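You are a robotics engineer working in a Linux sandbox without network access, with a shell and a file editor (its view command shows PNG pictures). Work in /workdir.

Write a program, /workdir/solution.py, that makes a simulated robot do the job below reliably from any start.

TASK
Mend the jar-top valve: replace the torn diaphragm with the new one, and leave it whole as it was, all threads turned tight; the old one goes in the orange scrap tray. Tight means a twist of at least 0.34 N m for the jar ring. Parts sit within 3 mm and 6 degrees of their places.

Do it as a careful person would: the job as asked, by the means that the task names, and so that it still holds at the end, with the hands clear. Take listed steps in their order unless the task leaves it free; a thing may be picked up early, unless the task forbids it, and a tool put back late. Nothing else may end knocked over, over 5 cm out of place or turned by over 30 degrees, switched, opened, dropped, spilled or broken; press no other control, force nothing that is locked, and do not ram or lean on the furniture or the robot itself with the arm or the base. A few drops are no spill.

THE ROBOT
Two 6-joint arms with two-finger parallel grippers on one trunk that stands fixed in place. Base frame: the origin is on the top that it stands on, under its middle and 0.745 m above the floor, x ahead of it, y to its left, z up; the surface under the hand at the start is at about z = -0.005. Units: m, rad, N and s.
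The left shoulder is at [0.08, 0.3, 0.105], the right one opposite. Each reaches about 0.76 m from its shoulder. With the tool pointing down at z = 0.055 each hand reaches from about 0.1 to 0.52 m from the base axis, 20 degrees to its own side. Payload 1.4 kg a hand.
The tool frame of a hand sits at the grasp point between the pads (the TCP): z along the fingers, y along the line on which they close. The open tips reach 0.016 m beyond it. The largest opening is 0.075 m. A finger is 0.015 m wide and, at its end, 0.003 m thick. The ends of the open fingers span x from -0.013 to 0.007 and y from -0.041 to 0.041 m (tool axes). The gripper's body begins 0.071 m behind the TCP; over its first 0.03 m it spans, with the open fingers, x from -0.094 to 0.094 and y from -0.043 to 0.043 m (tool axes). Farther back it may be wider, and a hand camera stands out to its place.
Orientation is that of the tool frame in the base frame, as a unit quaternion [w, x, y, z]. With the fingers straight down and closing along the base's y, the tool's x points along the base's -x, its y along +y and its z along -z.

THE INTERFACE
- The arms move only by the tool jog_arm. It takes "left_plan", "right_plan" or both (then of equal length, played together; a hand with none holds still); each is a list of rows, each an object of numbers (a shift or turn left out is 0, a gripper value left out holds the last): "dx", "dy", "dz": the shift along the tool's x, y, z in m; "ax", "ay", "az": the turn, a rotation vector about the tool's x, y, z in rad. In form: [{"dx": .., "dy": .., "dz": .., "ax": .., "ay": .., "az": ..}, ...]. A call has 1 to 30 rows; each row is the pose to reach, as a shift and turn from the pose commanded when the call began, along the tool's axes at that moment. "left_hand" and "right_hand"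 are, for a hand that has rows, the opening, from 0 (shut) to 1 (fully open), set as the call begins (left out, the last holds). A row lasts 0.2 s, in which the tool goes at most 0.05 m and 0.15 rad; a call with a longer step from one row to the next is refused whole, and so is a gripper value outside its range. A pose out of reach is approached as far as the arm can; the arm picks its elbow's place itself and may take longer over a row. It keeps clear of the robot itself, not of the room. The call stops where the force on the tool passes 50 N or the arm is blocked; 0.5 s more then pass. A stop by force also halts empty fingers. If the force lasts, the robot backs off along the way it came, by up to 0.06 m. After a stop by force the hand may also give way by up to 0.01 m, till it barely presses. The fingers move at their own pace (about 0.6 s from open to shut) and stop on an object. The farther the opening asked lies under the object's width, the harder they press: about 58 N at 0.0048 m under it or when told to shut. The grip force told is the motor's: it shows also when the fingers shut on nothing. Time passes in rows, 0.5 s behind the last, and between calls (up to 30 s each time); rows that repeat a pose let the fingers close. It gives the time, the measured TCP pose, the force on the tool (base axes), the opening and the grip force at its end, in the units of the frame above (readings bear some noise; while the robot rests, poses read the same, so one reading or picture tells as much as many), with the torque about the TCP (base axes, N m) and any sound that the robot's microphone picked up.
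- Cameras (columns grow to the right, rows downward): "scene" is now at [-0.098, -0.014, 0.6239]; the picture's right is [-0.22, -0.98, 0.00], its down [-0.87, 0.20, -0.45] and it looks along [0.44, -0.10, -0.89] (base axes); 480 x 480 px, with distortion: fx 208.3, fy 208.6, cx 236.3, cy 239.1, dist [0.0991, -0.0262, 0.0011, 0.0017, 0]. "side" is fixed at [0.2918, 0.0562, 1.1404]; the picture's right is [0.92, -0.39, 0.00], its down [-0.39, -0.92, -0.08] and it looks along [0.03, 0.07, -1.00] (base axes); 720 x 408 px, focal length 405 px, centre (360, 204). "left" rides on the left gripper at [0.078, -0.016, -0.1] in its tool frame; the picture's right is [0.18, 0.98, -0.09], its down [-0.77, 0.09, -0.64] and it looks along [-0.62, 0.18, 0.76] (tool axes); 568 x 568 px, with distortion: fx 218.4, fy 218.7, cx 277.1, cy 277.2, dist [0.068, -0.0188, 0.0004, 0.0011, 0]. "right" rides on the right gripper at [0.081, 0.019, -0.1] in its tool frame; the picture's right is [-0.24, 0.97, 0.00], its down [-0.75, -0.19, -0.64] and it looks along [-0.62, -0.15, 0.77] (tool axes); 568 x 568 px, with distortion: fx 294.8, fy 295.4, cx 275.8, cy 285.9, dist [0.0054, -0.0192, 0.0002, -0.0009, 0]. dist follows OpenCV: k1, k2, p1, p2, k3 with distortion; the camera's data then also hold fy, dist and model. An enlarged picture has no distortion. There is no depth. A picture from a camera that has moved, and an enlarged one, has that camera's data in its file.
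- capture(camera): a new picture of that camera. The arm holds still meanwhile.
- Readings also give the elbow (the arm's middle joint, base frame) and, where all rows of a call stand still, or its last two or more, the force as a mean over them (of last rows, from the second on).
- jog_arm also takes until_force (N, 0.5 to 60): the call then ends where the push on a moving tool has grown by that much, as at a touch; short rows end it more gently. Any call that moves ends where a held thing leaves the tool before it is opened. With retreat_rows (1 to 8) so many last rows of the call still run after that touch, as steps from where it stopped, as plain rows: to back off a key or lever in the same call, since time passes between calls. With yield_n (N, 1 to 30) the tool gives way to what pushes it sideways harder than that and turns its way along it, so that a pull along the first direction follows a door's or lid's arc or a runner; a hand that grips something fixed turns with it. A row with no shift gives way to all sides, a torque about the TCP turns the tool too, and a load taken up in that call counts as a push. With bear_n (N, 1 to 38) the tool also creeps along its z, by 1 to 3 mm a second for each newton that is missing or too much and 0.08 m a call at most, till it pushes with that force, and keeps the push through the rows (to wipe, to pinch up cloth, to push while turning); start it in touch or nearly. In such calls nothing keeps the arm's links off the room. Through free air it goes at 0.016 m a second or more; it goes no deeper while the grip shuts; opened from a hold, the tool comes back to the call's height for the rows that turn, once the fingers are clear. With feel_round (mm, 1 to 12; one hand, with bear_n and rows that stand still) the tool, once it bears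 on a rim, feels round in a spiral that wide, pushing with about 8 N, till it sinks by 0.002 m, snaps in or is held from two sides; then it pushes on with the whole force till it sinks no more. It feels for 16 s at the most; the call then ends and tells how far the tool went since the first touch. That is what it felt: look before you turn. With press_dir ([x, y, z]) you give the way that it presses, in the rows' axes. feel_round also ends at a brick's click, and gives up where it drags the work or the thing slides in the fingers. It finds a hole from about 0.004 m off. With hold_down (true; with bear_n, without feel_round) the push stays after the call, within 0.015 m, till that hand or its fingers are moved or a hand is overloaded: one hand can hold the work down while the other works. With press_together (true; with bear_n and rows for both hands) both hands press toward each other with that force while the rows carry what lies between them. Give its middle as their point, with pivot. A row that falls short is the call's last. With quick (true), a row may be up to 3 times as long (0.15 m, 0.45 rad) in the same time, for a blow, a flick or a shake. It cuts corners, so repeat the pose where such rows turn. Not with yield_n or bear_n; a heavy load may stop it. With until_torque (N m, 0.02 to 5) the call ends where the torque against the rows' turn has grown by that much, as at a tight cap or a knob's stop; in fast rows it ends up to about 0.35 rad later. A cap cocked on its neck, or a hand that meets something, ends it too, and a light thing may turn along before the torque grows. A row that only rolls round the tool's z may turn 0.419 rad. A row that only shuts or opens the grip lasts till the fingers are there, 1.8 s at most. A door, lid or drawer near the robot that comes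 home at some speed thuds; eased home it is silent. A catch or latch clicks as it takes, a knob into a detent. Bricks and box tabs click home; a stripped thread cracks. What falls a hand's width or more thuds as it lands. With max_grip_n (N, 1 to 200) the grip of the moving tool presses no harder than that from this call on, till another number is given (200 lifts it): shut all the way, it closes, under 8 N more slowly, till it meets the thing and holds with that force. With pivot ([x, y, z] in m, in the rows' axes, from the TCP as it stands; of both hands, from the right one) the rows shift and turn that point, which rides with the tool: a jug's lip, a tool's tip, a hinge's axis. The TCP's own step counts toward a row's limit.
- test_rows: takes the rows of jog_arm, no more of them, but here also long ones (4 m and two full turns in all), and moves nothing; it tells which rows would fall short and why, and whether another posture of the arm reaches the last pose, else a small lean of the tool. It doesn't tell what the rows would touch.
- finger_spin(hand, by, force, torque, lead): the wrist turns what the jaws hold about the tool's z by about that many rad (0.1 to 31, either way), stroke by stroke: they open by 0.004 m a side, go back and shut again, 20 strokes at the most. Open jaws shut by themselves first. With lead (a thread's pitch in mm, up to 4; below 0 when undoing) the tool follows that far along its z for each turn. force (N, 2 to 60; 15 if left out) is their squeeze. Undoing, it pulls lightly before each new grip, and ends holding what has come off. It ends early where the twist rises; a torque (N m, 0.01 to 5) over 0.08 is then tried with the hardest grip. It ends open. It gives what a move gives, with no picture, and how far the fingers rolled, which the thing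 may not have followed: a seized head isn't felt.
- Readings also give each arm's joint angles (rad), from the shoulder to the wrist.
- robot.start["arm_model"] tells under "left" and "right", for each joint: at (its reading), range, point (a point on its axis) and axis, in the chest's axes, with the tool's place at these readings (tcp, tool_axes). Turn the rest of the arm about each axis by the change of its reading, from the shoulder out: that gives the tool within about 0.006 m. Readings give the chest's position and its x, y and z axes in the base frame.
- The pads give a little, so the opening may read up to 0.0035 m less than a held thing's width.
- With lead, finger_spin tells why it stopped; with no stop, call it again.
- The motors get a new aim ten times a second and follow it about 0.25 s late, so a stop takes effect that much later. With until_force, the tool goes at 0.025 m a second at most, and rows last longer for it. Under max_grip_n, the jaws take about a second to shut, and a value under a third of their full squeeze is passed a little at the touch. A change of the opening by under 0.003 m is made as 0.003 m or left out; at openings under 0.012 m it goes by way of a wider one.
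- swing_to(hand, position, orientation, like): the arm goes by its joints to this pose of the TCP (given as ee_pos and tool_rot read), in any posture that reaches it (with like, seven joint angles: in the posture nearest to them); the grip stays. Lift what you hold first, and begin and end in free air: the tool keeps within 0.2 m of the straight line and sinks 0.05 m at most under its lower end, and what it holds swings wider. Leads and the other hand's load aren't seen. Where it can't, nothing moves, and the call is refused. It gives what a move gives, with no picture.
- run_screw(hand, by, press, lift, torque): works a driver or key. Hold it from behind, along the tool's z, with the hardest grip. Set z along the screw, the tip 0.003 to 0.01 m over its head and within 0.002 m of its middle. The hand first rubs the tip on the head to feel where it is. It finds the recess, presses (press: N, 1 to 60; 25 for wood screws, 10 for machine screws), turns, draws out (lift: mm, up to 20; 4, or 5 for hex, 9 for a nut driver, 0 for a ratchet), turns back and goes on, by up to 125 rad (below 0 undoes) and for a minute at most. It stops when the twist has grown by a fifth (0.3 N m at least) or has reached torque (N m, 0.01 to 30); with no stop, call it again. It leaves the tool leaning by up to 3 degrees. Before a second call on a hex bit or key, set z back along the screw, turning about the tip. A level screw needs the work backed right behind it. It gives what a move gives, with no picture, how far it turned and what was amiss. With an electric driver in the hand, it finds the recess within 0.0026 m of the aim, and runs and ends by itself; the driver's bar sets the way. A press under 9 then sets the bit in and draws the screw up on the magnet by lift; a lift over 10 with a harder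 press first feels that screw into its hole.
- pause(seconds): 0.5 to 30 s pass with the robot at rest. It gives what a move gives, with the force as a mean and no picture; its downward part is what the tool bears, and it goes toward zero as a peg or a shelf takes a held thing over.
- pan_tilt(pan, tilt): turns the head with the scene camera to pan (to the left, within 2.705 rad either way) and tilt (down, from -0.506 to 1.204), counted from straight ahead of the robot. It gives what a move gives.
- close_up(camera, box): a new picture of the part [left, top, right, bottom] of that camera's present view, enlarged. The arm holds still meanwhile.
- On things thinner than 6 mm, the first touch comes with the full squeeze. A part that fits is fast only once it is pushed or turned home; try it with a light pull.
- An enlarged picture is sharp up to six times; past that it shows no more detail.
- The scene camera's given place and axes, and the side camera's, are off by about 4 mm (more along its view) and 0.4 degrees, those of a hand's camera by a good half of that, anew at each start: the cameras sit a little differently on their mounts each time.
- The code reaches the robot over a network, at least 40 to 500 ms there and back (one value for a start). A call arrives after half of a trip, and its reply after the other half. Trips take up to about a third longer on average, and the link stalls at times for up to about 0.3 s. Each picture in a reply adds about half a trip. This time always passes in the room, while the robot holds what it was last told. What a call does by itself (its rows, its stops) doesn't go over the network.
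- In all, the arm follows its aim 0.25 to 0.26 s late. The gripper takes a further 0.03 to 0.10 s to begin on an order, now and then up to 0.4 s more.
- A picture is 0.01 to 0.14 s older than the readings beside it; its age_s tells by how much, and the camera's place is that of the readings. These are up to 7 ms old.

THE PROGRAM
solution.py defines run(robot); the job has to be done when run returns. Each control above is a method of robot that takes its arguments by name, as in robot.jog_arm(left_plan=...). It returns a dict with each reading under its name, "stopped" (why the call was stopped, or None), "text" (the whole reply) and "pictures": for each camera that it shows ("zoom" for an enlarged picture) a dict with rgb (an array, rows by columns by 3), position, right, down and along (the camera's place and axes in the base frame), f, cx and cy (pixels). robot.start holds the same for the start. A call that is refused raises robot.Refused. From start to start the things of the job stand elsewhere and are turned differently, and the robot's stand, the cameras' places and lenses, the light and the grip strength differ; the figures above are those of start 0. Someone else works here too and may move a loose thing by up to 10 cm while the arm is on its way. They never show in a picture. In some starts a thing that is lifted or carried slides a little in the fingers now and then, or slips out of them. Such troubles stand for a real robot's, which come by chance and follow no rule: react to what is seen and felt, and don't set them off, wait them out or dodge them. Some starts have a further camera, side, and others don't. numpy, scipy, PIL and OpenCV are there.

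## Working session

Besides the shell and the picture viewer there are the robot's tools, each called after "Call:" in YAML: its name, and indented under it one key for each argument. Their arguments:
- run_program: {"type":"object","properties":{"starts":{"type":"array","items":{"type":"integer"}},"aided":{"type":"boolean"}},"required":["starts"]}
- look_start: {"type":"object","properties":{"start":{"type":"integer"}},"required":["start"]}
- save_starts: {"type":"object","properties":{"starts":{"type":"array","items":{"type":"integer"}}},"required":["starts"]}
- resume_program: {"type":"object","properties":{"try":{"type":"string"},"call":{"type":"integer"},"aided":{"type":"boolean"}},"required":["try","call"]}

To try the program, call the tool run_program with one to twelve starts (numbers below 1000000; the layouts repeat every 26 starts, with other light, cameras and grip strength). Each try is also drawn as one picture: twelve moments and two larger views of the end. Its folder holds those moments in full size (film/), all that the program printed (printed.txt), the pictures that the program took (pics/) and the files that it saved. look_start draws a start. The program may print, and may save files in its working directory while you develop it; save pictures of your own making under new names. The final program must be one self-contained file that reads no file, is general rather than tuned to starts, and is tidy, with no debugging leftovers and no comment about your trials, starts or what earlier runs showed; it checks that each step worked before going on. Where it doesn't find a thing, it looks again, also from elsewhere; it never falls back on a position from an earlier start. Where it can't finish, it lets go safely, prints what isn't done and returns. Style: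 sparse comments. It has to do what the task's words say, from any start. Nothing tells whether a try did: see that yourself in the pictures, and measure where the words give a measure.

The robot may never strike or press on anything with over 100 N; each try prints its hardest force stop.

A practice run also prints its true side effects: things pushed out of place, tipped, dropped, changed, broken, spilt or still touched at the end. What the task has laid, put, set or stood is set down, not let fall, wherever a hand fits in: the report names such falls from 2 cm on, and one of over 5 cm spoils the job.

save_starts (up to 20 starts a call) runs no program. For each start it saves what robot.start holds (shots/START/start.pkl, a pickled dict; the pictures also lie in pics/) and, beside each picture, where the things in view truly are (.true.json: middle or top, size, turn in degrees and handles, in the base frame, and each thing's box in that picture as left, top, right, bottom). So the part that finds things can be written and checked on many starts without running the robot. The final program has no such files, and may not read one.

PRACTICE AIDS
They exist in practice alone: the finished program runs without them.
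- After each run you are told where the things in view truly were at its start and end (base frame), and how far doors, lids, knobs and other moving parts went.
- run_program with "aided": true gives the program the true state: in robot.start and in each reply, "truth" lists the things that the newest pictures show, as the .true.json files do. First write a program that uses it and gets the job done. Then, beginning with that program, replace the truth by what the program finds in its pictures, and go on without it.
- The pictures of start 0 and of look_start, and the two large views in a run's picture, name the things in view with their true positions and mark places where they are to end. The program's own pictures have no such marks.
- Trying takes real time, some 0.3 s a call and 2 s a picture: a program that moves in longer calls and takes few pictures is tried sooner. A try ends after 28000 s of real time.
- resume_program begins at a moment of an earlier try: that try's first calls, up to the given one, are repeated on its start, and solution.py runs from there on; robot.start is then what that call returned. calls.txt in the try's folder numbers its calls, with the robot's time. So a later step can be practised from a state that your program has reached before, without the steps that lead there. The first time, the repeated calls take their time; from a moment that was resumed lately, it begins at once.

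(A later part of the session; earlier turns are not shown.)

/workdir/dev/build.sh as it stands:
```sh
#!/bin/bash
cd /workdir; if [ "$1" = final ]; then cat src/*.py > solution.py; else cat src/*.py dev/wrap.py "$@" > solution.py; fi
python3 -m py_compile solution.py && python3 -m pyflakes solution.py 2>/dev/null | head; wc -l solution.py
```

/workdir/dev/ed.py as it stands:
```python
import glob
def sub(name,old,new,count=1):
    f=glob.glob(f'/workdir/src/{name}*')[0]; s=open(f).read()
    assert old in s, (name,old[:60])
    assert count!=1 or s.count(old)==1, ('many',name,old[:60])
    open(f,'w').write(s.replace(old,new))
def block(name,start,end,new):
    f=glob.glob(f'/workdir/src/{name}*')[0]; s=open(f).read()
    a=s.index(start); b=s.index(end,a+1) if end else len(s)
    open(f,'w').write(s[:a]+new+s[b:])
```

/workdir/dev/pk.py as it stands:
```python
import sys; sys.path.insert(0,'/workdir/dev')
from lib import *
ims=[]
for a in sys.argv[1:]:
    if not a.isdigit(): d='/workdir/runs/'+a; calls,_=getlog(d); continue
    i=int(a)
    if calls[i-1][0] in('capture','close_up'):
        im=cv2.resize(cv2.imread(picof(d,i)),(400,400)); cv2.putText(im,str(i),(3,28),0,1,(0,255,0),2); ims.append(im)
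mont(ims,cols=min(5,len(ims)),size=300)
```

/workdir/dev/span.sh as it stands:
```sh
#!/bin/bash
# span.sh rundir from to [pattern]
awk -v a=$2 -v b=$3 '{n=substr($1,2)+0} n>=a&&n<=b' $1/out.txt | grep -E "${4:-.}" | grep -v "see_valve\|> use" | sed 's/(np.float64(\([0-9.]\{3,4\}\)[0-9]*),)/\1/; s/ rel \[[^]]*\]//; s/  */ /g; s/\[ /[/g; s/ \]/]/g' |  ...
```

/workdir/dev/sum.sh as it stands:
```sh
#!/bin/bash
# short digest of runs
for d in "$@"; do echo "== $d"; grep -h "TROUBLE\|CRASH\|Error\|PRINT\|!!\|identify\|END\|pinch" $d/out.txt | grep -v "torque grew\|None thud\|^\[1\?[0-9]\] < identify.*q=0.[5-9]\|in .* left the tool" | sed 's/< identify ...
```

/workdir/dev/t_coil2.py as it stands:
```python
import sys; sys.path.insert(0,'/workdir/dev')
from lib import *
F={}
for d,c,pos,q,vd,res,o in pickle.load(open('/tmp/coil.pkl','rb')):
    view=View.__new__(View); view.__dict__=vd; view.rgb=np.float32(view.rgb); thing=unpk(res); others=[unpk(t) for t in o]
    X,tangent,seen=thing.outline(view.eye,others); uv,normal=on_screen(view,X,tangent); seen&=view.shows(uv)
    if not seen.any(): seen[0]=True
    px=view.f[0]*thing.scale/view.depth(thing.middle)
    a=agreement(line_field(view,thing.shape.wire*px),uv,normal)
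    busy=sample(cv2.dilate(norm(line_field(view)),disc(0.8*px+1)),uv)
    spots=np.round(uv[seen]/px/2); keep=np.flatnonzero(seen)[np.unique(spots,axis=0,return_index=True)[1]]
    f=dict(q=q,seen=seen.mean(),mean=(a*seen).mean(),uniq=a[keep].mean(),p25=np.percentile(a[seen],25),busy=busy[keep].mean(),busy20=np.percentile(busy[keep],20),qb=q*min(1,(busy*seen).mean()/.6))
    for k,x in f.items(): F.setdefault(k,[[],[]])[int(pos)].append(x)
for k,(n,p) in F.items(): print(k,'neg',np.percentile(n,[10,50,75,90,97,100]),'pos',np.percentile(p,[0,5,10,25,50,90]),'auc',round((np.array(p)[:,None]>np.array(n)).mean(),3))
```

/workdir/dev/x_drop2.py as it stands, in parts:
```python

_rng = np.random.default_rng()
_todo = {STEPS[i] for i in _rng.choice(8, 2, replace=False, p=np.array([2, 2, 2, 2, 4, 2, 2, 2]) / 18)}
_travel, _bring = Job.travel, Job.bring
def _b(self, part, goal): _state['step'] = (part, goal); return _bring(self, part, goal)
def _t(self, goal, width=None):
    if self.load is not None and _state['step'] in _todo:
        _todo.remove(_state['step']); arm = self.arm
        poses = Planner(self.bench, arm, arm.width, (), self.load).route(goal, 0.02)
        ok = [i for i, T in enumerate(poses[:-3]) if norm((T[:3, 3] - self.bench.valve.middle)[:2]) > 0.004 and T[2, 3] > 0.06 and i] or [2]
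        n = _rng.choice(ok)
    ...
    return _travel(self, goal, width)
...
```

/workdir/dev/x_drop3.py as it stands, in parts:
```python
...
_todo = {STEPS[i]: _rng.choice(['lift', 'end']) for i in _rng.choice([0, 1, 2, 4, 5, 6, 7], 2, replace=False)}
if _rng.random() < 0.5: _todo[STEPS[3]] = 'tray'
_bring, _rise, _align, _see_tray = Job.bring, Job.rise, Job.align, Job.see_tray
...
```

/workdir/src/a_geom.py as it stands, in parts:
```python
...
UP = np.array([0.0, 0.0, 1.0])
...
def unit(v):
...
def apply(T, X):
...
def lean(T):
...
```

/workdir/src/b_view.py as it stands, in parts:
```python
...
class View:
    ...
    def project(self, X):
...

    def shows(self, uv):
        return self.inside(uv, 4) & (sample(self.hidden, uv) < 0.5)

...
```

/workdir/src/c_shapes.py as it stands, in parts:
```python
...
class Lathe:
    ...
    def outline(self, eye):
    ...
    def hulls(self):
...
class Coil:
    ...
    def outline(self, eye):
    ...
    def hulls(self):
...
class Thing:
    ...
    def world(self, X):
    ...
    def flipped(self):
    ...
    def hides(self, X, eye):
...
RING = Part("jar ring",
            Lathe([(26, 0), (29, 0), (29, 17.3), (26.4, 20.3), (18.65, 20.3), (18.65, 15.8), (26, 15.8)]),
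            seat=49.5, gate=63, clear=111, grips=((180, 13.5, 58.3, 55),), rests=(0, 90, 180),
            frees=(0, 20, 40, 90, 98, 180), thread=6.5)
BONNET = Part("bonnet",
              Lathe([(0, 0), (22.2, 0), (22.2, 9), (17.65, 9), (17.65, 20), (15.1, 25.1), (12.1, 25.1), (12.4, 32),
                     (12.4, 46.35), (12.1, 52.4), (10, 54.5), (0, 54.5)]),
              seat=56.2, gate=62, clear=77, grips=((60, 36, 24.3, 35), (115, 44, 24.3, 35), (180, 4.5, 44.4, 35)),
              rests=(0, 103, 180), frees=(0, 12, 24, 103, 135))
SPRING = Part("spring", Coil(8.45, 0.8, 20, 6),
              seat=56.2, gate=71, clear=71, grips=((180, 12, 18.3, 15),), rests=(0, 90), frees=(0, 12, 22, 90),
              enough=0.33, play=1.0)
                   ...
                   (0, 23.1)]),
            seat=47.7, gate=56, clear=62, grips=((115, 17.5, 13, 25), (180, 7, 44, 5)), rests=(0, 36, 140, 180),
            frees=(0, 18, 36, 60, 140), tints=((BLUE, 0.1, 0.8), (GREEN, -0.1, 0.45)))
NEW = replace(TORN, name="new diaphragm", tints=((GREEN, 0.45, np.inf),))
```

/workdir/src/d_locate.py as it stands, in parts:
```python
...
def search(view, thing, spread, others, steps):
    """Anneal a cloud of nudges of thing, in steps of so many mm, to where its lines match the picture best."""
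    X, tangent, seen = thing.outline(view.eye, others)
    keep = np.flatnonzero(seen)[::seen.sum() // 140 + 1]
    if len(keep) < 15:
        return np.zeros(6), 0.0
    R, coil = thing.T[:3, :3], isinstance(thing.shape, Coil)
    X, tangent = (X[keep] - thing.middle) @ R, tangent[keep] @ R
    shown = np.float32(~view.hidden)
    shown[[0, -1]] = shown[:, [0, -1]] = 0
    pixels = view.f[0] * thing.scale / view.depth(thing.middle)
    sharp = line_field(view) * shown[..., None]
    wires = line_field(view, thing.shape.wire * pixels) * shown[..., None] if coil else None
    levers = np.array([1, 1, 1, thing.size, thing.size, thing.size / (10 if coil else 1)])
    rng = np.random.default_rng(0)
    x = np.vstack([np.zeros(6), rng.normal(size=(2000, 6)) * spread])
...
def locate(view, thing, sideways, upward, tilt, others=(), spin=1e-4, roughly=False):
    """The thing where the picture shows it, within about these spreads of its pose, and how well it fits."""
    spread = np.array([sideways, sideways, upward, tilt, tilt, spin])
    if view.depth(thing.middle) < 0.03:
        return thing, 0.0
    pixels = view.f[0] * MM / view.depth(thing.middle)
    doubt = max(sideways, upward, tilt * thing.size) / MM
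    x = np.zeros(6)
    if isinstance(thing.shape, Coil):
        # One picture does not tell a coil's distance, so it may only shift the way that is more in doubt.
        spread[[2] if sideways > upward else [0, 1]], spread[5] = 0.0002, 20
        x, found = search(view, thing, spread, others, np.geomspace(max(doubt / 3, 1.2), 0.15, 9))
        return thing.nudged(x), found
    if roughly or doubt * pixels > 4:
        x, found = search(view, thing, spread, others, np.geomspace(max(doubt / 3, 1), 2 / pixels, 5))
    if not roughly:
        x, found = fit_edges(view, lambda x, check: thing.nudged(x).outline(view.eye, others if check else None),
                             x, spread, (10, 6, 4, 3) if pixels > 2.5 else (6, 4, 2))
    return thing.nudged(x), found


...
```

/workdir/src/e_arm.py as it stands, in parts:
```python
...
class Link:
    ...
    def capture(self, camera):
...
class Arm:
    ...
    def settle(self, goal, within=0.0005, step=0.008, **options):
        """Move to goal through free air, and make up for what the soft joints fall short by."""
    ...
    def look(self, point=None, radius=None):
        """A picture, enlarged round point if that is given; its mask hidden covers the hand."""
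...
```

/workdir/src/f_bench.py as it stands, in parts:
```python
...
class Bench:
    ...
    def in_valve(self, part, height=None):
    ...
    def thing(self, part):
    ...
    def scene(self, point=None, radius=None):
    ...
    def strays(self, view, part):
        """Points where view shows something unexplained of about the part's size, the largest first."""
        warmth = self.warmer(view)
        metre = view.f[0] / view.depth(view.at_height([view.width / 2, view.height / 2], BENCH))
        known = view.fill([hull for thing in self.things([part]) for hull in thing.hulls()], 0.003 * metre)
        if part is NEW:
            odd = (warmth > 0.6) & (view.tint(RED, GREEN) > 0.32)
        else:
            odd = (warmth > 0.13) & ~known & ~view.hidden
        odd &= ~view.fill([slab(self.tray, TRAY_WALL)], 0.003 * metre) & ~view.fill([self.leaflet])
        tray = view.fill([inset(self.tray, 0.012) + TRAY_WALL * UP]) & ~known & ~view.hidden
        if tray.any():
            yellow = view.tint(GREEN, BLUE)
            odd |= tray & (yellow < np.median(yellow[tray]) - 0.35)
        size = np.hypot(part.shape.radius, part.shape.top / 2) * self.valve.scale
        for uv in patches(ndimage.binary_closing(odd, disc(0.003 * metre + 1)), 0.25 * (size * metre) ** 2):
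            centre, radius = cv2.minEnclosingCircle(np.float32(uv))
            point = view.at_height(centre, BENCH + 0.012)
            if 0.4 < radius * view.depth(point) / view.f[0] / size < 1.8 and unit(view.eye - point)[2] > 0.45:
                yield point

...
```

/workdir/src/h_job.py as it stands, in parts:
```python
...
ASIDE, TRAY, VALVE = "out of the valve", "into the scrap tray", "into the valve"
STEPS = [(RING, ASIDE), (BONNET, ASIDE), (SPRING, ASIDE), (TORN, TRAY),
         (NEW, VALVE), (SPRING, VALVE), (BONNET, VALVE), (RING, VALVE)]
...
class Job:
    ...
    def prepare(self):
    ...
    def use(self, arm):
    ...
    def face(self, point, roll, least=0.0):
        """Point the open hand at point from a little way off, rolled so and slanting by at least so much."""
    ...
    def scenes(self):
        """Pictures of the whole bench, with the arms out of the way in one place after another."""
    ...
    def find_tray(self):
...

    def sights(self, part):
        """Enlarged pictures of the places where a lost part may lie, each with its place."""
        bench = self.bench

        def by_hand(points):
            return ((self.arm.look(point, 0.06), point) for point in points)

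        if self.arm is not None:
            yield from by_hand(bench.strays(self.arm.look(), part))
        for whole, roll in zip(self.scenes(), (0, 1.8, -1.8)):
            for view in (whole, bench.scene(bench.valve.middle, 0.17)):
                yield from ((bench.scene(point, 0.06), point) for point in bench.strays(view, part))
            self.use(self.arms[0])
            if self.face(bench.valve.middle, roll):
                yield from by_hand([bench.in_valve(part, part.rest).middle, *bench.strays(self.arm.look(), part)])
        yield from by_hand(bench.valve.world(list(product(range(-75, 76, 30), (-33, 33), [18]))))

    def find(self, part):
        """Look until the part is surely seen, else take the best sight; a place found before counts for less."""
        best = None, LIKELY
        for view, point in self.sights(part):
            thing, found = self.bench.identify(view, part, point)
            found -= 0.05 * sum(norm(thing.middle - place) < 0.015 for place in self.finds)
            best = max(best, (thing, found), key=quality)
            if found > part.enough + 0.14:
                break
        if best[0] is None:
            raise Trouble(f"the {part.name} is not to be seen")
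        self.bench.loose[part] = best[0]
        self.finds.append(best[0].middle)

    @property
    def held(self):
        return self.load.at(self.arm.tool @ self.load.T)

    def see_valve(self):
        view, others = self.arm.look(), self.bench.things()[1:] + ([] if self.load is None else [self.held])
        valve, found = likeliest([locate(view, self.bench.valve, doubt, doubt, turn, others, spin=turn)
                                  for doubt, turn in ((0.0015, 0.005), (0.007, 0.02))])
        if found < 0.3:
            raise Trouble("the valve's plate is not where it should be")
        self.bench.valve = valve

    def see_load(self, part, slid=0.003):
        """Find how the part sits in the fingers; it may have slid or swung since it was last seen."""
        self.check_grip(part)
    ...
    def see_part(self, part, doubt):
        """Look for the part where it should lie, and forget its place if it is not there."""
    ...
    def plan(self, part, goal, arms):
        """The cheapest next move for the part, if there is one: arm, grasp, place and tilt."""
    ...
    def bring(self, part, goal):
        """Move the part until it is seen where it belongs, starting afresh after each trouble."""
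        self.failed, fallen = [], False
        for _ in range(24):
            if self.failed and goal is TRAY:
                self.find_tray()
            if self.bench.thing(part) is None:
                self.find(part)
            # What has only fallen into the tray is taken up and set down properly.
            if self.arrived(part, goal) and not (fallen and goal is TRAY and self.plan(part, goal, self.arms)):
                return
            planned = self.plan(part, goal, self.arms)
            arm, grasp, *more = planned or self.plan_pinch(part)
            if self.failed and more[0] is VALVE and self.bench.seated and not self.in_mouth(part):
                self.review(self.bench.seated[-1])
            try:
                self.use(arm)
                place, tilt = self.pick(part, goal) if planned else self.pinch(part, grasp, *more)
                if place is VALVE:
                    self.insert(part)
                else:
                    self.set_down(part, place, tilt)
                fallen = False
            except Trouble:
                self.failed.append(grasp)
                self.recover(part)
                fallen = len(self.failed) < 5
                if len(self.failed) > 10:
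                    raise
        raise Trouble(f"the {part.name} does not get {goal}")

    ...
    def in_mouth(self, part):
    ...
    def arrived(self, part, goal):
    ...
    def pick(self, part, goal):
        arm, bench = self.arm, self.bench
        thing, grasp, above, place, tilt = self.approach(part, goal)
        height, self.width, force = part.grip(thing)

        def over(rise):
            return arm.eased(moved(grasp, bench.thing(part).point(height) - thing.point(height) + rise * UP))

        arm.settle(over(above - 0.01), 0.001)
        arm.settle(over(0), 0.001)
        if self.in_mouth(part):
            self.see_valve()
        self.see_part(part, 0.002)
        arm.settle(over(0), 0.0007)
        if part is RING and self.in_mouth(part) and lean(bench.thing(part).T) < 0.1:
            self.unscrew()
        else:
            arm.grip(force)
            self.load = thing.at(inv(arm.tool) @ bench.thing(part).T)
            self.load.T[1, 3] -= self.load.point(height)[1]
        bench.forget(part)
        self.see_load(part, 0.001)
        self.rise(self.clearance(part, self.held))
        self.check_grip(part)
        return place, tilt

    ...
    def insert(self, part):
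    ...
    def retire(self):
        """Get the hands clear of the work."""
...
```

```bash
cd /workdir/dev && sed -i 's/^    px=view.f/    if not seen.any(): seen[0]=True\n    px=view.f/' t_coil2.py && python3 t_coil2.py 2>&1 | tail -9
```

```text
q neg [0.28 0.34 0.37 0.45 0.53 0.72] pos [0.32 0.34 0.35 0.37 0.42 0.62] auc 0.83
seen neg [0.01 0.19 0.62 0.88 0.94 1.  ] pos [0.58 0.86 0.94 0.97 1.   1.  ] auc 0.973
mean neg [0.   0.03 0.07 0.09 0.15 0.31] pos [0.09 0.17 0.19 0.25 0.29 0.39] auc 0.994
uniq neg [0.01 0.12 0.23 0.42 0.57 0.71] pos [0.04 0.13 0.2  0.27 0.33 0.49] auc 0.811
p25 neg [-0.14 -0.02  0.1   0.35  0.53  0.71] pos [-0.26 -0.17 -0.13 -0.06  0.    0.16] auc 0.525
busy neg [0.61 0.85 0.97 0.99 1.   1.  ] pos [0.93 0.95 0.95 0.97 0.98 0.99] auc 0.771
busy20 neg [0.27 0.77 0.97 0.99 0.99 1.  ] pos [0.91 0.94 0.95 0.96 0.97 0.99] auc 0.751
qb neg [0.01 0.11 0.25 0.32 0.35 0.53] pos [0.32 0.34 0.35 0.37 0.42 0.62] auc 0.983
```

```bash
cd /workdir && cat > /tmp/e.py <<'E'
import sys; sys.path.insert(0,'/workdir/dev')
from ed import *
sub('d','''    if isinstance(thing.shape, Coil):
        return (thing.flipped() if lean(thing.T) > np.pi / 2 else thing), 0.85 * found
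    X, tangent, seen = thing.outline(view.eye, others)
    uv = view.project(X)
    seen &= view.shows(uv)
''','''    X, tangent, seen = thing.outline(view.eye, others)
    uv = view.project(X)
    seen &= view.shows(uv)
    if isinstance(thing.shape, Coil):
        return (thing.flipped() if lean(thing.T) > np.pi / 2 else thing), found * min(seen.mean(), 0.85)
''')
sub('e','''    @property
    def width(self):
''','''    @property
    def eye(self):
        return apply(self.tool, self.mount[:3, 3])

    @property
    def width(self):
''')
sub('h','''        if self.in_mouth(part):
            self.see_valve()
        self.see_part(part, 0.002)
        arm.settle(over(0), 0.0007)
''','''        in_sight = self.in_mouth(part) or bench.valve.hides(np.vstack(thing.hulls()), arm.eye).mean() < 0.3
        if self.in_mouth(part):
            self.see_valve()
        if in_sight:
            self.see_part(part, 0.002)
        arm.settle(over(0), 0.0007)
''')
sub('h','''        self.see_load(part, 0.001)
''','''        if in_sight:
            self.see_load(part, 0.001)
''')
sub('h','''            if self.failed and goal is TRAY:
                self.find_tray()
            if self.bench.thing(part) is None:
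                self.find(part)
''','''            if self.bench.thing(part) is None:
                self.find(part)
            if fallen and goal is TRAY:
                self.find_tray()
''')
sub('h','''            if self.arrived(part, goal) and not (fallen and goal is TRAY and self.plan(part, goal, self.arms)):
                return
''','''            again = fallen and goal is TRAY and len(self.failed) < 5
            if self.arrived(part, goal) and not (again and self.plan(part, goal, self.arms)):
                return
''')
sub('h','fallen = len(self.failed) < 5','fallen = True')
block('h','    def sights(self, part):','    def find(self','''    def sights(self, part):
        """Enlarged pictures of the places where a lost part may lie, each with its place."""
        bench = self.bench

        def closer(look, view):
            hollows = [bench.in_valve(part, part.rest).middle, bench.tray.mean(0) + 0.015 * UP]
            hollows = [point for point in hollows if view.overlooks(point) and view.shows(view.project(point))]
            return ((look(point, 0.06), point) for point in [*bench.strays(view, part), *hollows])

        if self.arm is not None:
            yield from closer(self.arm.look, self.arm.look())
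        for whole, roll in zip(self.scenes(), (0, 1.8, -1.8)):
            yield from closer(bench.scene, whole)
            for point in (bench.valve.middle, bench.tray.mean(0)):
                yield from closer(bench.scene, bench.scene(point, 0.17))
            self.use(self.arms[0])
            if self.face(bench.valve.middle, roll):
                yield from closer(self.arm.look, self.arm.look())
        for point in bench.valve.world(list(product(range(-75, 76, 30), (-33, 33), [18]))):
            yield self.arm.look(point, 0.06), point

''')
sub('b','''    def shows(self, uv):
''','''    def overlooks(self, point):
        return unit(self.eye - point)[2] > 0.45

    def shows(self, uv):
''')
sub('f','unit(view.eye - point)[2] > 0.45','view.overlooks(point)')
E
python3 /tmp/e.py; sed -i 's/_rng.random() < 0.5/_rng.random() < 0.7/' dev/x_drop3.py; dev/build.sh dev/x_drop3.py; grep -n -A32 "def bring" src/h_job.py
```

```text
1920 solution.py
294:    def bring(self, part, goal):
295-        """Move the part until it is seen where it belongs, starting afresh after each trouble."""
296-        self.failed, fallen = [], False
297-        for _ in range(24):
298-            if self.bench.thing(part) is None:
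299-                self.find(part)
300-            if fallen and goal is TRAY:
301-                self.find_tray()
302-            # What has only fallen into the tray is taken up and set down properly.
303-            again = fallen and goal is TRAY and len(self.failed) < 5
304-            if self.arrived(part, goal) and not (again and self.plan(part, goal, self.arms)):
305-                return
306-            planned = self.plan(part, goal, self.arms)
307-            arm, grasp, *more = planned or self.plan_pinch(part)
308-            if self.failed and more[0] is VALVE and self.bench.seated and not self.in_mouth(part):
309-                self.review(self.bench.seated[-1])
310-            try:
311-                self.use(arm)
312-                place, tilt = self.pick(part, goal) if planned else self.pinch(part, grasp, *more)
313-                if place is VALVE:
314-                    self.insert(part)
315-                else:
316-                    self.set_down(part, place, tilt)
317-                fallen = False
318-            except Trouble:
319-                self.failed.append(grasp)
320-                self.recover(part)
321-                fallen = True
322-                if len(self.failed) > 10:
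323-                    raise
324-        raise Trouble(f"the {part.name} does not get {goal}")
325-
326-    def review(self, part):
```

Call:
run_program:
  starts: [5,11,15,16,17,18,19,20]
  aided: true

```text
start 5: the program ran to its end; ended at 877 s after 527 calls; force stops 0; side effects: none; picture: runs/032_start5/film.png
truly, at the start (base frame, m): new diaphragm middle [0.021, -0.113, 0.004], turned -123.0 degrees; valve bonnet middle [0.318, 0.089, 0.077], turned -123.0 degrees; jar ring middle [0.318, 0.089, 0.054], turned -123.0 degrees; orange scrap tray top [0.162, -0.192, -0.004], turned -134.0 degrees; scrap tray middle [0.162, -0.192, 0.006], turned -134.0 degrees; leaflet middle [0.541, 0.036, 0.132], turned -123.0 degrees
truly, at the end (base frame, m): new diaphragm middle [0.317, 0.09, 0.053], turned -138.0 degrees; valve bonnet middle [0.317, 0.089, 0.077], turned -123.0 degrees; jar ring middle [0.318, 0.089, 0.054], turned -107.0 degrees; torn diaphragm middle [0.164, -0.192, 0.008], turned 87.0 degrees; orange scrap tray top [0.162, -0.192, -0.004], turned -134.0 degrees; scrap tray middle [0.162, -0.192, 0.006], turned -134.0 degrees; leaflet middle [0.541, 0.036, 0.132], turned -123.0 degrees

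start 11: the program ran to its end; ended at 1680 s after 541 calls; force stops 0; side effects: none; picture: runs/032_start11/film.png
truly, at the start (base frame, m): new diaphragm middle [0.418, -0.147, 0.004], turned -94.0 degrees; valve bonnet middle [0.242, 0.22, 0.072], turned -90.0 degrees; jar ring middle [0.242, 0.22, 0.051], turned -90.0 degrees; orange scrap tray top [0.257, -0.108, -0.003], turned -92.0 degrees; leaflet middle [0.498, 0.139, 0.135], turned -78.0 degrees; scrap tray middle [0.257, -0.108, 0.008], turned -92.0 degrees
truly, at the end (base frame, m): new diaphragm middle [0.242, 0.216, 0.049], turned -5.0 degrees; valve spring middle [0.222, 0.427, 0.003], turned -90.0 degrees; valve bonnet middle [0.279, 0.048, 0.019], turned -90.0 degrees; jar ring middle [0.166, 0.094, 0.003], turned -124.0 degrees; torn diaphragm middle [0.257, -0.113, 0.008], turned -104.0 degrees; orange scrap tray top [0.256, -0.111, -0.003], turned -92.0 degrees; scrap tray middle [0.256, -0.111, 0.008], turned -92.0 degrees; leaflet middle [0.498, 0.139, 0.135], turned -78.0 degrees
Stopped: the new diaphragm is not to be seen. Not done: new diaphragm into the valve; spring into the valve; bonnet into the valve; jar ring into the valve.

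start 15: the program ran to its end; ended at 1297 s after 554 calls; force stops 0; side effects: none; picture: runs/032_start15/film.png
truly, at the start (base frame, m): new diaphragm middle [0.122, 0.024, 0.003], turned -70.0 degrees; valve bonnet middle [0.225, 0.186, 0.073], turned -80.0 degrees; jar ring middle [0.225, 0.186, 0.053], turned 150.0 degrees; orange scrap tray top [0.294, -0.131, -0.004], turned -85.0 degrees; leaflet middle [0.499, 0.285, 0.135], turned -68.0 degrees; scrap tray middle [0.294, -0.131, 0.007], turned -85.0 degrees
truly, at the end (base frame, m): new diaphragm middle [0.225, 0.186, 0.05], turned -26.0 degrees; valve bonnet middle [0.225, 0.186, 0.073], turned -80.0 degrees; jar ring middle [0.225, 0.186, 0.051], turned 13.0 degrees; torn diaphragm middle [0.294, -0.132, 0.007], turned -169.0 degrees; orange scrap tray top [0.294, -0.131, -0.004], turned -85.0 degrees; leaflet middle [0.499, 0.285, 0.135], turned -68.0 degrees; scrap tray middle [0.294, -0.131, 0.007], turned -85.0 degrees

start 16: the program ran to its end; ended at 883 s after 482 calls; force stops 0; side effects: none; picture: runs/032_start16/film.png
truly, at the start (base frame, m): new diaphragm middle [0.152, 0.178, 0.006], turned 0.0 degrees; valve bonnet middle [0.287, 0.086, 0.077], turned -89.0 degrees; jar ring middle [0.287, 0.086, 0.054], turned -89.0 degrees; orange scrap tray top [0.314, -0.205, -0.002], turned -93.0 degrees; leaflet middle [0.509, 0.182, 0.124], turned -92.0 degrees; scrap tray middle [0.314, -0.205, 0.009], turned -93.0 degrees
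truly, at the end (base frame, m): new diaphragm middle [0.286, 0.086, 0.053], turned -30.0 degrees; valve bonnet middle [0.286, 0.086, 0.077], turned -88.0 degrees; jar ring middle [0.287, 0.086, 0.054], turned -35.0 degrees; torn diaphragm middle [0.311, -0.206, 0.01], turned -136.0 degrees; orange scrap tray top [0.315, -0.205, -0.002], turned -93.0 degrees; scrap tray middle [0.315, -0.205, 0.009], turned -93.0 degrees; leaflet middle [0.509, 0.182, 0.124], turned -92.0 degrees

start 17: the program ran to its end; ended at 852 s after 535 calls; force stops 0; side effects: none; picture: runs/032_start17/film.png
truly, at the start (base frame, m): new diaphragm middle [0.383, 0.154, 0.001], turned 101.0 degrees; valve bonnet middle [0.272, 0.117, 0.068], turned -95.0 degrees; jar ring middle [0.272, 0.117, 0.048], turned 26.0 degrees; orange scrap tray top [0.264, -0.177, -0.006], turned -92.0 degrees; scrap tray middle [0.264, -0.177, 0.005], turned -92.0 degrees; leaflet middle [0.559, 0.102, 0.132], turned -97.0 degrees
truly, at the end (base frame, m): new diaphragm middle [0.273, 0.117, 0.046], turned 127.0 degrees; valve bonnet middle [0.272, 0.117, 0.068], turned -95.0 degrees; jar ring middle [0.272, 0.117, 0.047], turned 19.0 degrees; torn diaphragm middle [0.266, -0.177, 0.005], turned -155.0 degrees; orange scrap tray top [0.264, -0.177, -0.006], turned -92.0 degrees; scrap tray middle [0.264, -0.177, 0.005], turned -92.0 degrees; leaflet middle [0.559, 0.102, 0.132], turned -97.0 degrees

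start 18: the program ran to its end; ended at 949 s after 527 calls; force stops 0; side effects: none; picture: runs/032_start18/film.png
truly, at the start (base frame, m): new diaphragm middle [0.298, 0.216, 0.011], turned 91.0 degrees; valve bonnet middle [0.281, 0.008, 0.085], turned -77.0 degrees; jar ring middle [0.281, 0.008, 0.062], turned -77.0 degrees; orange scrap tray top [0.37, -0.273, 0.002], turned -62.0 degrees; scrap tray middle [0.37, -0.273, 0.013], turned -62.0 degrees; leaflet middle [0.538, 0.187, 0.131], turned -74.0 degrees
truly, at the end (base frame, m): new diaphragm middle [0.281, 0.007, 0.06], turned 13.0 degrees; valve bonnet middle [0.28, 0.008, 0.085], turned -86.0 degrees; jar ring middle [0.281, 0.008, 0.062], turned 18.0 degrees; torn diaphragm middle [0.369, -0.276, 0.015], turned -114.0 degrees; orange scrap tray top [0.372, -0.274, 0.002], turned -62.0 degrees; scrap tray middle [0.372, -0.274, 0.013], turned -62.0 degrees; leaflet middle [0.538, 0.187, 0.131], turned -74.0 degrees

start 19: the program ran to its end; ended at 805 s after 502 calls; force stops 0; side effects: none; picture: runs/032_start19/film.png
truly, at the start (base frame, m): new diaphragm middle [0.234, -0.043, 0.006], turned 108.0 degrees; valve bonnet middle [0.279, 0.183, 0.081], turned -79.0 degrees; jar ring middle [0.279, 0.183, 0.057], turned -79.0 degrees; orange scrap tray top [0.353, -0.144, -0.003], turned -92.0 degrees; scrap tray middle [0.353, -0.144, 0.008], turned -92.0 degrees; leaflet middle [0.587, 0.176, 0.121], turned -59.0 degrees
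truly, at the end (base frame, m): new diaphragm middle [0.279, 0.183, 0.056], turned 123.0 degrees; valve bonnet middle [0.279, 0.183, 0.081], turned -78.0 degrees; jar ring middle [0.279, 0.183, 0.057], turned 105.0 degrees; torn diaphragm middle [0.352, -0.144, 0.01], turned 147.0 degrees; orange scrap tray top [0.353, -0.144, -0.003], turned -92.0 degrees; scrap tray middle [0.353, -0.144, 0.008], turned -92.0 degrees; leaflet middle [0.587, 0.176, 0.121], turned -59.0 degrees

start 20: the program ran to its end; ended at 731 s after 423 calls; force stops 0; side effects: none; picture: runs/032_start20/film.png
truly, at the start (base frame, m): new diaphragm middle [0.192, -0.139, 0.003], turned 70.0 degrees; valve bonnet middle [0.299, 0.295, 0.07], turned -89.0 degrees; jar ring middle [0.299, 0.295, 0.049], turned -24.0 degrees; orange scrap tray top [0.36, 0.089, -0.005], turned -88.0 degrees; scrap tray middle [0.36, 0.089, 0.005], turned -88.0 degrees; leaflet middle [0.635, 0.373, 0.123], turned -81.0 degrees
truly, at the end (base frame, m): new diaphragm middle [0.299, 0.296, 0.048], turned 55.0 degrees; valve bonnet middle [0.299, 0.295, 0.07], turned -89.0 degrees; jar ring middle [0.299, 0.295, 0.049], turned -114.0 degrees; torn diaphragm middle [0.362, 0.086, 0.006], turned -119.0 degrees; orange scrap tray top [0.36, 0.089, -0.005], turned -88.0 degrees; scrap tray middle [0.36, 0.089, 0.005], turned -88.0 degrees; leaflet middle [0.635, 0.373, 0.123], turned -81.0 degrees
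```

```bash
cd /workdir && for s in 11 15; do dev/sum.sh runs/032_start$s | cut -c1-100 | head -22; done; grep "identify new" runs/032_start11/out.txt | grep -v "q=0.0" | cut -c1-90 | head -16
```

```text
== runs/032_start11
[111] TROUBLE DROPPED bonnet out of the valve end
[115] id [24 38 26] lean 33 q=0.13 (9.5s)
[116] id [242 220 74] lean 0 q=0.59 (2.5s)
[247] TROUBLE DROPPED new diaphragm into the valve end
[251] id [241 214 47] lean 162 q=0.51 (2.3s)
[262] TROUBLE in pick the fingers do not hold the new diaphragm
[266] id [241 214 48] lean 162 q=0.46 (2.5s)
[278] TROUBLE in pick the fingers do not hold the new diaphragm
[282] id [241 214 49] lean 161 q=0.58 (2.7s)
[294] TROUBLE in pick the fingers do not hold the new diaphragm
[298] id [240 193 13] lean 140 q=0.00 (1.3s)
[299] id [242 214 49] lean 162 q=0.54 (8.0s)
[309] TROUBLE in pick the fingers do not hold the new diaphragm
[313] id [242. 216 57] lean 18 q=0.47 (2.3s)
[314] id [241 213 49] lean 162 q=0.50 (2.0s)
(+1) [318] id [242 215 47] lean 162 q=0.54 (1.8s)
[330] TROUBLE in pick the fingers do not hold the new diaphragm
[334] id [241 214 48] lean 163 q=0.46 (2.2s)
[335] id [241. 214 48] lean 163 q=0.53 (2.2s)
(+1) [340] id [241 214 49] lean 161 q=0.53 (2.0s)
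(+2) [344] id [241 214 49] lean 161 q=0.54 (2.0s)
== runs/032_start15
[65] TROUBLE DROPPED jar ring out of the valve lift
[69] id [236 250 19] lean 114 q=0.17 (9.8s)
[70] id [222 186 59] lean 0 q=0.44 (9.5s)
[130] TROUBLE DROPPED spring out of the valve lift
[134] id [129. 33 4] lean 83 q=0.18 (14.7s)
(+3) [138] id [220 186 58] lean 4 q=0.51 (3.3s)
(+19) [164] id [221 186 58] lean 3 q=0.51 (3.3s)
(+10) [183] id [222 186 58] lean 1 q=0.61 (3.2s)
[554] END time 1296 cpu 519
[10] < identify new diaphragm [ 415.4 -148.4    7.9] lean 1 q=0.64 (1.8s)
[251] < identify new diaphragm [241.6 214.8  47.8] lean 162 q=0.51 (2.3s)
[266] < identify new diaphragm [241.9 214.1  48.8] lean 162 q=0.46 (2.5s)
[282] < identify new diaphragm [241.3 214.5  49.6] lean 161 q=0.58 (2.7s)
[299] < identify new diaphragm [242.3 214.7  49.3] lean 162 q=0.54 (8.0s)
[313] < identify new diaphragm [242.  216.2  57.3] lean 18 q=0.47 (2.3s)
[314] < identify new diaphragm [241.6 213.4  49.7] lean 162 q=0.50 (2.0s)
[317] < identify new diaphragm [269.7 236.2  23.6] lean 94 q=0.12 (1.1s)
[318] < identify new diaphragm [242.6 215.1  47.6] lean 162 q=0.54 (1.8s)
[334] < identify new diaphragm [241.1 214.4  48.5] lean 163 q=0.46 (2.2s)
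[335] < identify new diaphragm [241.  214.6  48.2] lean 163 q=0.53 (2.2s)
[339] < identify new diaphragm [273.  235.3  23.6] lean 86 q=0.10 (1.4s)
[340] < identify new diaphragm [241.7 214.5  49.3] lean 161 q=0.53 (2.0s)
[343] < identify new diaphragm [271.8 234.3  25.9] lean 86 q=0.10 (1.4s)
[344] < identify new diaphragm [241.4 214.3  49.7] lean 161 q=0.54 (2.0s)
[349] < identify new diaphragm [241.9 214.   47.6] lean 162 q=0.53 (2.4s)
```

```bash
cd /workdir/dev && python3 pk.py 032_start11 $(seq 243 262) | tail -1; cd ..; dev/span.sh runs/032_start11 251 262 'fit.*dia|follow|plan' | cut -c1-150 | tail -12; dev/span.sh runs/032_start15 138 186 '>|identify.*q=0.[3-9]' | cut -c1-100 | head -20
```

```text
[252] < follow l at [242.7 216.4 89.6] h 70 lean 5 err [1.6 0.1 -3.2] [-0.1 -0.2 -0.4] F [0.8 0.7 -0.3] Mz -0.01 w 61.7 
[253] fit#219 see_part dia q=0.45 d [0.5 -0.4 1.] dt 0.9 low [2. 0.7 67.5] lean 162.4 ERR [0.2 -1.2 -2.5] tilt 162
[253] fit#220 see_part dia q=0.46 d [0.6 -0.3 0.7] dt 1.2 low [1.9 0.8 67.2] lean 162.7 ERR [0.2 -1. -2.8] tilt 162
[254] < follow l at [243.2 216.2 81.6] h 70 lean 5 err [1.5 0.3 -2.1] [-0. -0.2 -0.3] F [1.3 -1. 1.1] Mz 0.03 w 61.7 
[255] < follow l at [241.8 215.8 82.1] h 71 lean 5 err [0.1 -0.1 -1.6] [-0.1 -0.1 -0.] F [2.1 -0.2 1.4] Mz -0.07 w 61.7 
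[256] < follow l at [240.6 216. 61.2] h 71 lean 5 err [-1.1 0.1 -0.6] [-0.1 -0.1 0.1] F [-0.1 -0.1 0.2] Mz 0.03 w 61.7 
[257] < follow l at [241.1 215.8 60.7] h 71 lean 5 err [-0.6 -0.1 -1.1] [-0.1 -0.1 0.1] F [-0.3 1. 1.7] Mz -0.02 w 61.7 
[259] fit#223 see_part dia q=0.35 d [-0.3 -0.8 -0.] dt 0.3 low [1.3 0.2 67.3] lean 162.7 ERR [-0.2 -0.9 -2.7] tilt 162
[259] fit#224 see_part dia q=0.35 d [-0.2 -0.7 -0.2] dt 0.6 low [1.2 0.2 67.1] lean 163.0 ERR [-0.2 -0.7 -2.9] tilt 162
[260] < follow l at [240.8 215.1 60.7] h 71 lean 5 err [-0.7 0.1 -1.1] [-0.2 -0.1 -0.] F [0.2 0.5 -0.4] Mz 0.03 w 61.7 
[261] < follow l at [241.5 214.6 60.7] h 71 lean 4 err [-0. -0.4 -1.1] [0.2 -0.1 0.3] F [-3. 0.4 -2.5] Mz 0.03 w 61.7 
[262] < follow l at [240.5 214.9 61.] h 71 lean 4 err [-1. -0.1 -0.9] [0.3 0.4 0.2] F [-2.4 1.2 -0.7] Mz 0.12 w 49.1 
[138] < identify spring [220.3 186.6 58.5] lean 4 q=0.51 (3.3s)
[150] < identify spring [220.8 186.4 60.6] lean 8 q=0.36 (12.1s)
[153] < identify spring [220.8 186.4 60.4] lean 12 q=0.35 (12.1s)
[164] < identify spring [221.4 186.2 58.5] lean 3 q=0.51 (3.3s)
[174] < identify spring [220.5 186.2 60.5] lean 5 q=0.39 (11.9s)
[177] < identify spring [220.6 186.4 60.5] lean 14 q=0.37 (12.0s)
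[183] < identify spring [222.1 186.4 58.5] lean 1 q=0.61 (3.2s)
[183] > pick spring out of the valve
```

View /tmp/a.png

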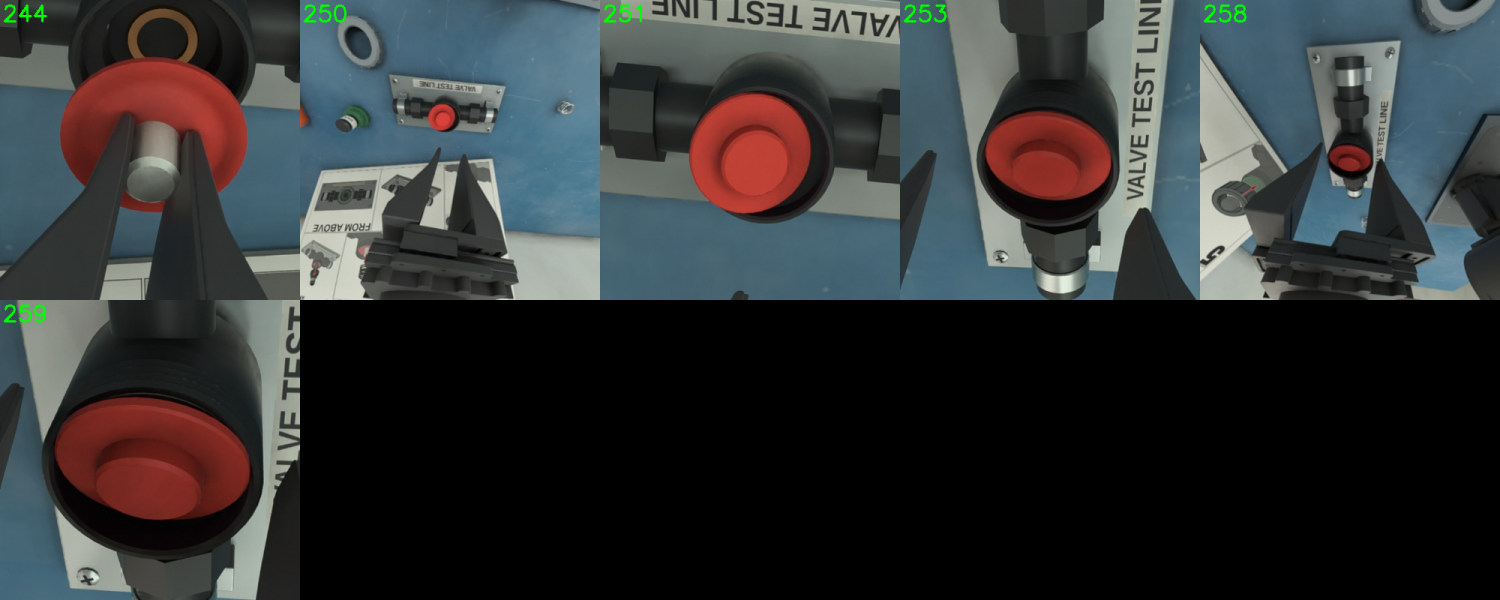

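```bash
cd /workdir && cat > /tmp/e.py <<'E'
import sys; sys.path.insert(0,'/workdir/dev')
from ed import *
sub('c','''grips=((115, 17.5, 13, 25), (180, 7, 44, 5)), rests=(0, 36, 140, 180),
            frees=(0, 18, 36, 60, 140), tints''','''grips=((115, 17.5, 13, 25), (152, 7, 44, 5), (180, -2, 24.4, 20)),
            rests=(0, 36, 140, 180), frees=(0, 18, 36, 60, 140), tints''')
sub('h','self.failed, fallen = [], False','self.finds, self.failed, fallen = [], [], False')
E
python3 /tmp/e.py; cat > dev/x_res.py <<'E'

def _run(robot):
    job = Job(robot); job.bench.seated = []; job.prepare()
    for p in (RING, BONNET, SPRING): job.find(p)
    for s in STEPS[4:]: job.bring(*s)
    job.retire()
E
dev/build.sh dev/x_res.py
```

```text
1902 solution.py
```

Call:
resume_program:
  try: "032_start11"
  call: 249
  aided: true

```text
start 11: the program crashed; ended at 545 s after 0 calls; force stops 0; side effects: none; picture: runs/033_start11/film.png
truly, at the start (base frame, m): new diaphragm middle [0.418, -0.147, 0.004], turned -94.0 degrees; valve bonnet middle [0.242, 0.22, 0.072], turned -90.0 degrees; jar ring middle [0.242, 0.22, 0.051], turned -90.0 degrees; orange scrap tray top [0.257, -0.108, -0.003], turned -92.0 degrees; leaflet middle [0.498, 0.139, 0.135], turned -78.0 degrees; scrap tray middle [0.257, -0.108, 0.008], turned -92.0 degrees
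truly, at the end (base frame, m): new diaphragm middle [0.242, 0.216, 0.049], turned -5.0 degrees; valve spring middle [0.222, 0.427, 0.003], turned -90.0 degrees; valve bonnet middle [0.279, 0.048, 0.019], turned -90.0 degrees; jar ring middle [0.166, 0.094, 0.003], turned -124.0 degrees; torn diaphragm middle [0.257, -0.113, 0.008], turned -104.0 degrees; orange scrap tray top [0.256, -0.111, -0.003], turned -92.0 degrees; leaflet middle [0.498, 0.139, 0.135], turned -78.0 degrees; scrap tray middle [0.256, -0.111, 0.008], turned -92.0 degrees
Traceback (most recent call last):
  File "solution.py", line 1894, in run
    try: _run(robot)
         ~~~~^^^^^^^
  File "solution.py", line 1899, in _run
    job = Job(robot); job.bench.seated = []; job.prepare()
  File "solution.py", line 1219, in __init__
    self.arms = [Arm(self.link, side) for side in ("left", "right")]
                 ~~~^^^^^^^^^^^^^^^^^
  File "solution.py", line 666, in __init__
    self.mount = inv(self.reading) @ link.lenses[side].T
                                     ~~~~~~~~~~~^^^^^^
KeyError: 'left'

During handling of the above exception, another exception occurred:

Traceback (most recent call last):
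  File "solution.py", line 1896, in run
    finally: pickle.dump(dict(robot.start), open('start.pkl', 'wb')); log('END time', _calls[-1][2].get('time_s'), 'cpu', round(time.process_time())); pickle.dump((_calls, _fits), open('log.pkl', 'wb'))
                                                                                      ~~~~~~^^^^
IndexError: list index out of range
```

```bash
cd /workdir && cat > dev/x_res.py <<'E'

def _run(robot):
    for c in ('left', 'right', 'scene'): robot.start['pictures'][c] = robot.capture(camera=c)['pictures'][c]
    job = Job(robot); job.bench.seated = []; job.prepare()
    for p in (RING, BONNET, SPRING): job.find(p)
    for s in STEPS[4:]: job.bring(*s)
    job.retire()
E
dev/build.sh dev/x_res.py
```

```text
1903 solution.py
```

Call:
resume_program:
  try: "032_start11"
  call: 249
  aided: true

```text
start 11: the program ran to its end; ended at 1205 s after 357 calls; force stops 0; side effects: none; picture: runs/034_start11/film.png
truly, at the start (base frame, m): new diaphragm middle [0.418, -0.147, 0.004], turned -94.0 degrees; valve bonnet middle [0.242, 0.22, 0.072], turned -90.0 degrees; jar ring middle [0.242, 0.22, 0.051], turned -90.0 degrees; orange scrap tray top [0.257, -0.108, -0.003], turned -92.0 degrees; leaflet middle [0.498, 0.139, 0.135], turned -78.0 degrees; scrap tray middle [0.257, -0.108, 0.008], turned -92.0 degrees
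truly, at the end (base frame, m): new diaphragm middle [0.242, 0.22, 0.049], turned 49.0 degrees; valve spring middle [0.242, 0.219, 0.056], turned -91.0 degrees; valve bonnet middle [0.242, 0.22, 0.072], turned -90.0 degrees; jar ring middle [0.242, 0.22, 0.051], turned -34.0 degrees; torn diaphragm middle [0.257, -0.113, 0.008], turned -104.0 degrees; orange scrap tray top [0.256, -0.111, -0.003], turned -92.0 degrees; scrap tray middle [0.256, -0.111, 0.008], turned -92.0 degrees; leaflet middle [0.498, 0.139, 0.135], turned -78.0 degrees
```

```bash
cd /workdir && sed 's/^_todo = .*/_todo = {STEPS[_rng.choice([1, 6])], STEPS[_rng.choice([0, 2, 3, 4, 5, 7])]}/' dev/x_drop2.py > dev/x_drop4.py && dev/build.sh dev/x_drop4.py; rm -rf dev/src_good3; cp -r src dev/src_good3; df -h /workdir | tail -1
```

```text
1911 solution.py
/dev/vda        252G   13G   69G  16% /
```

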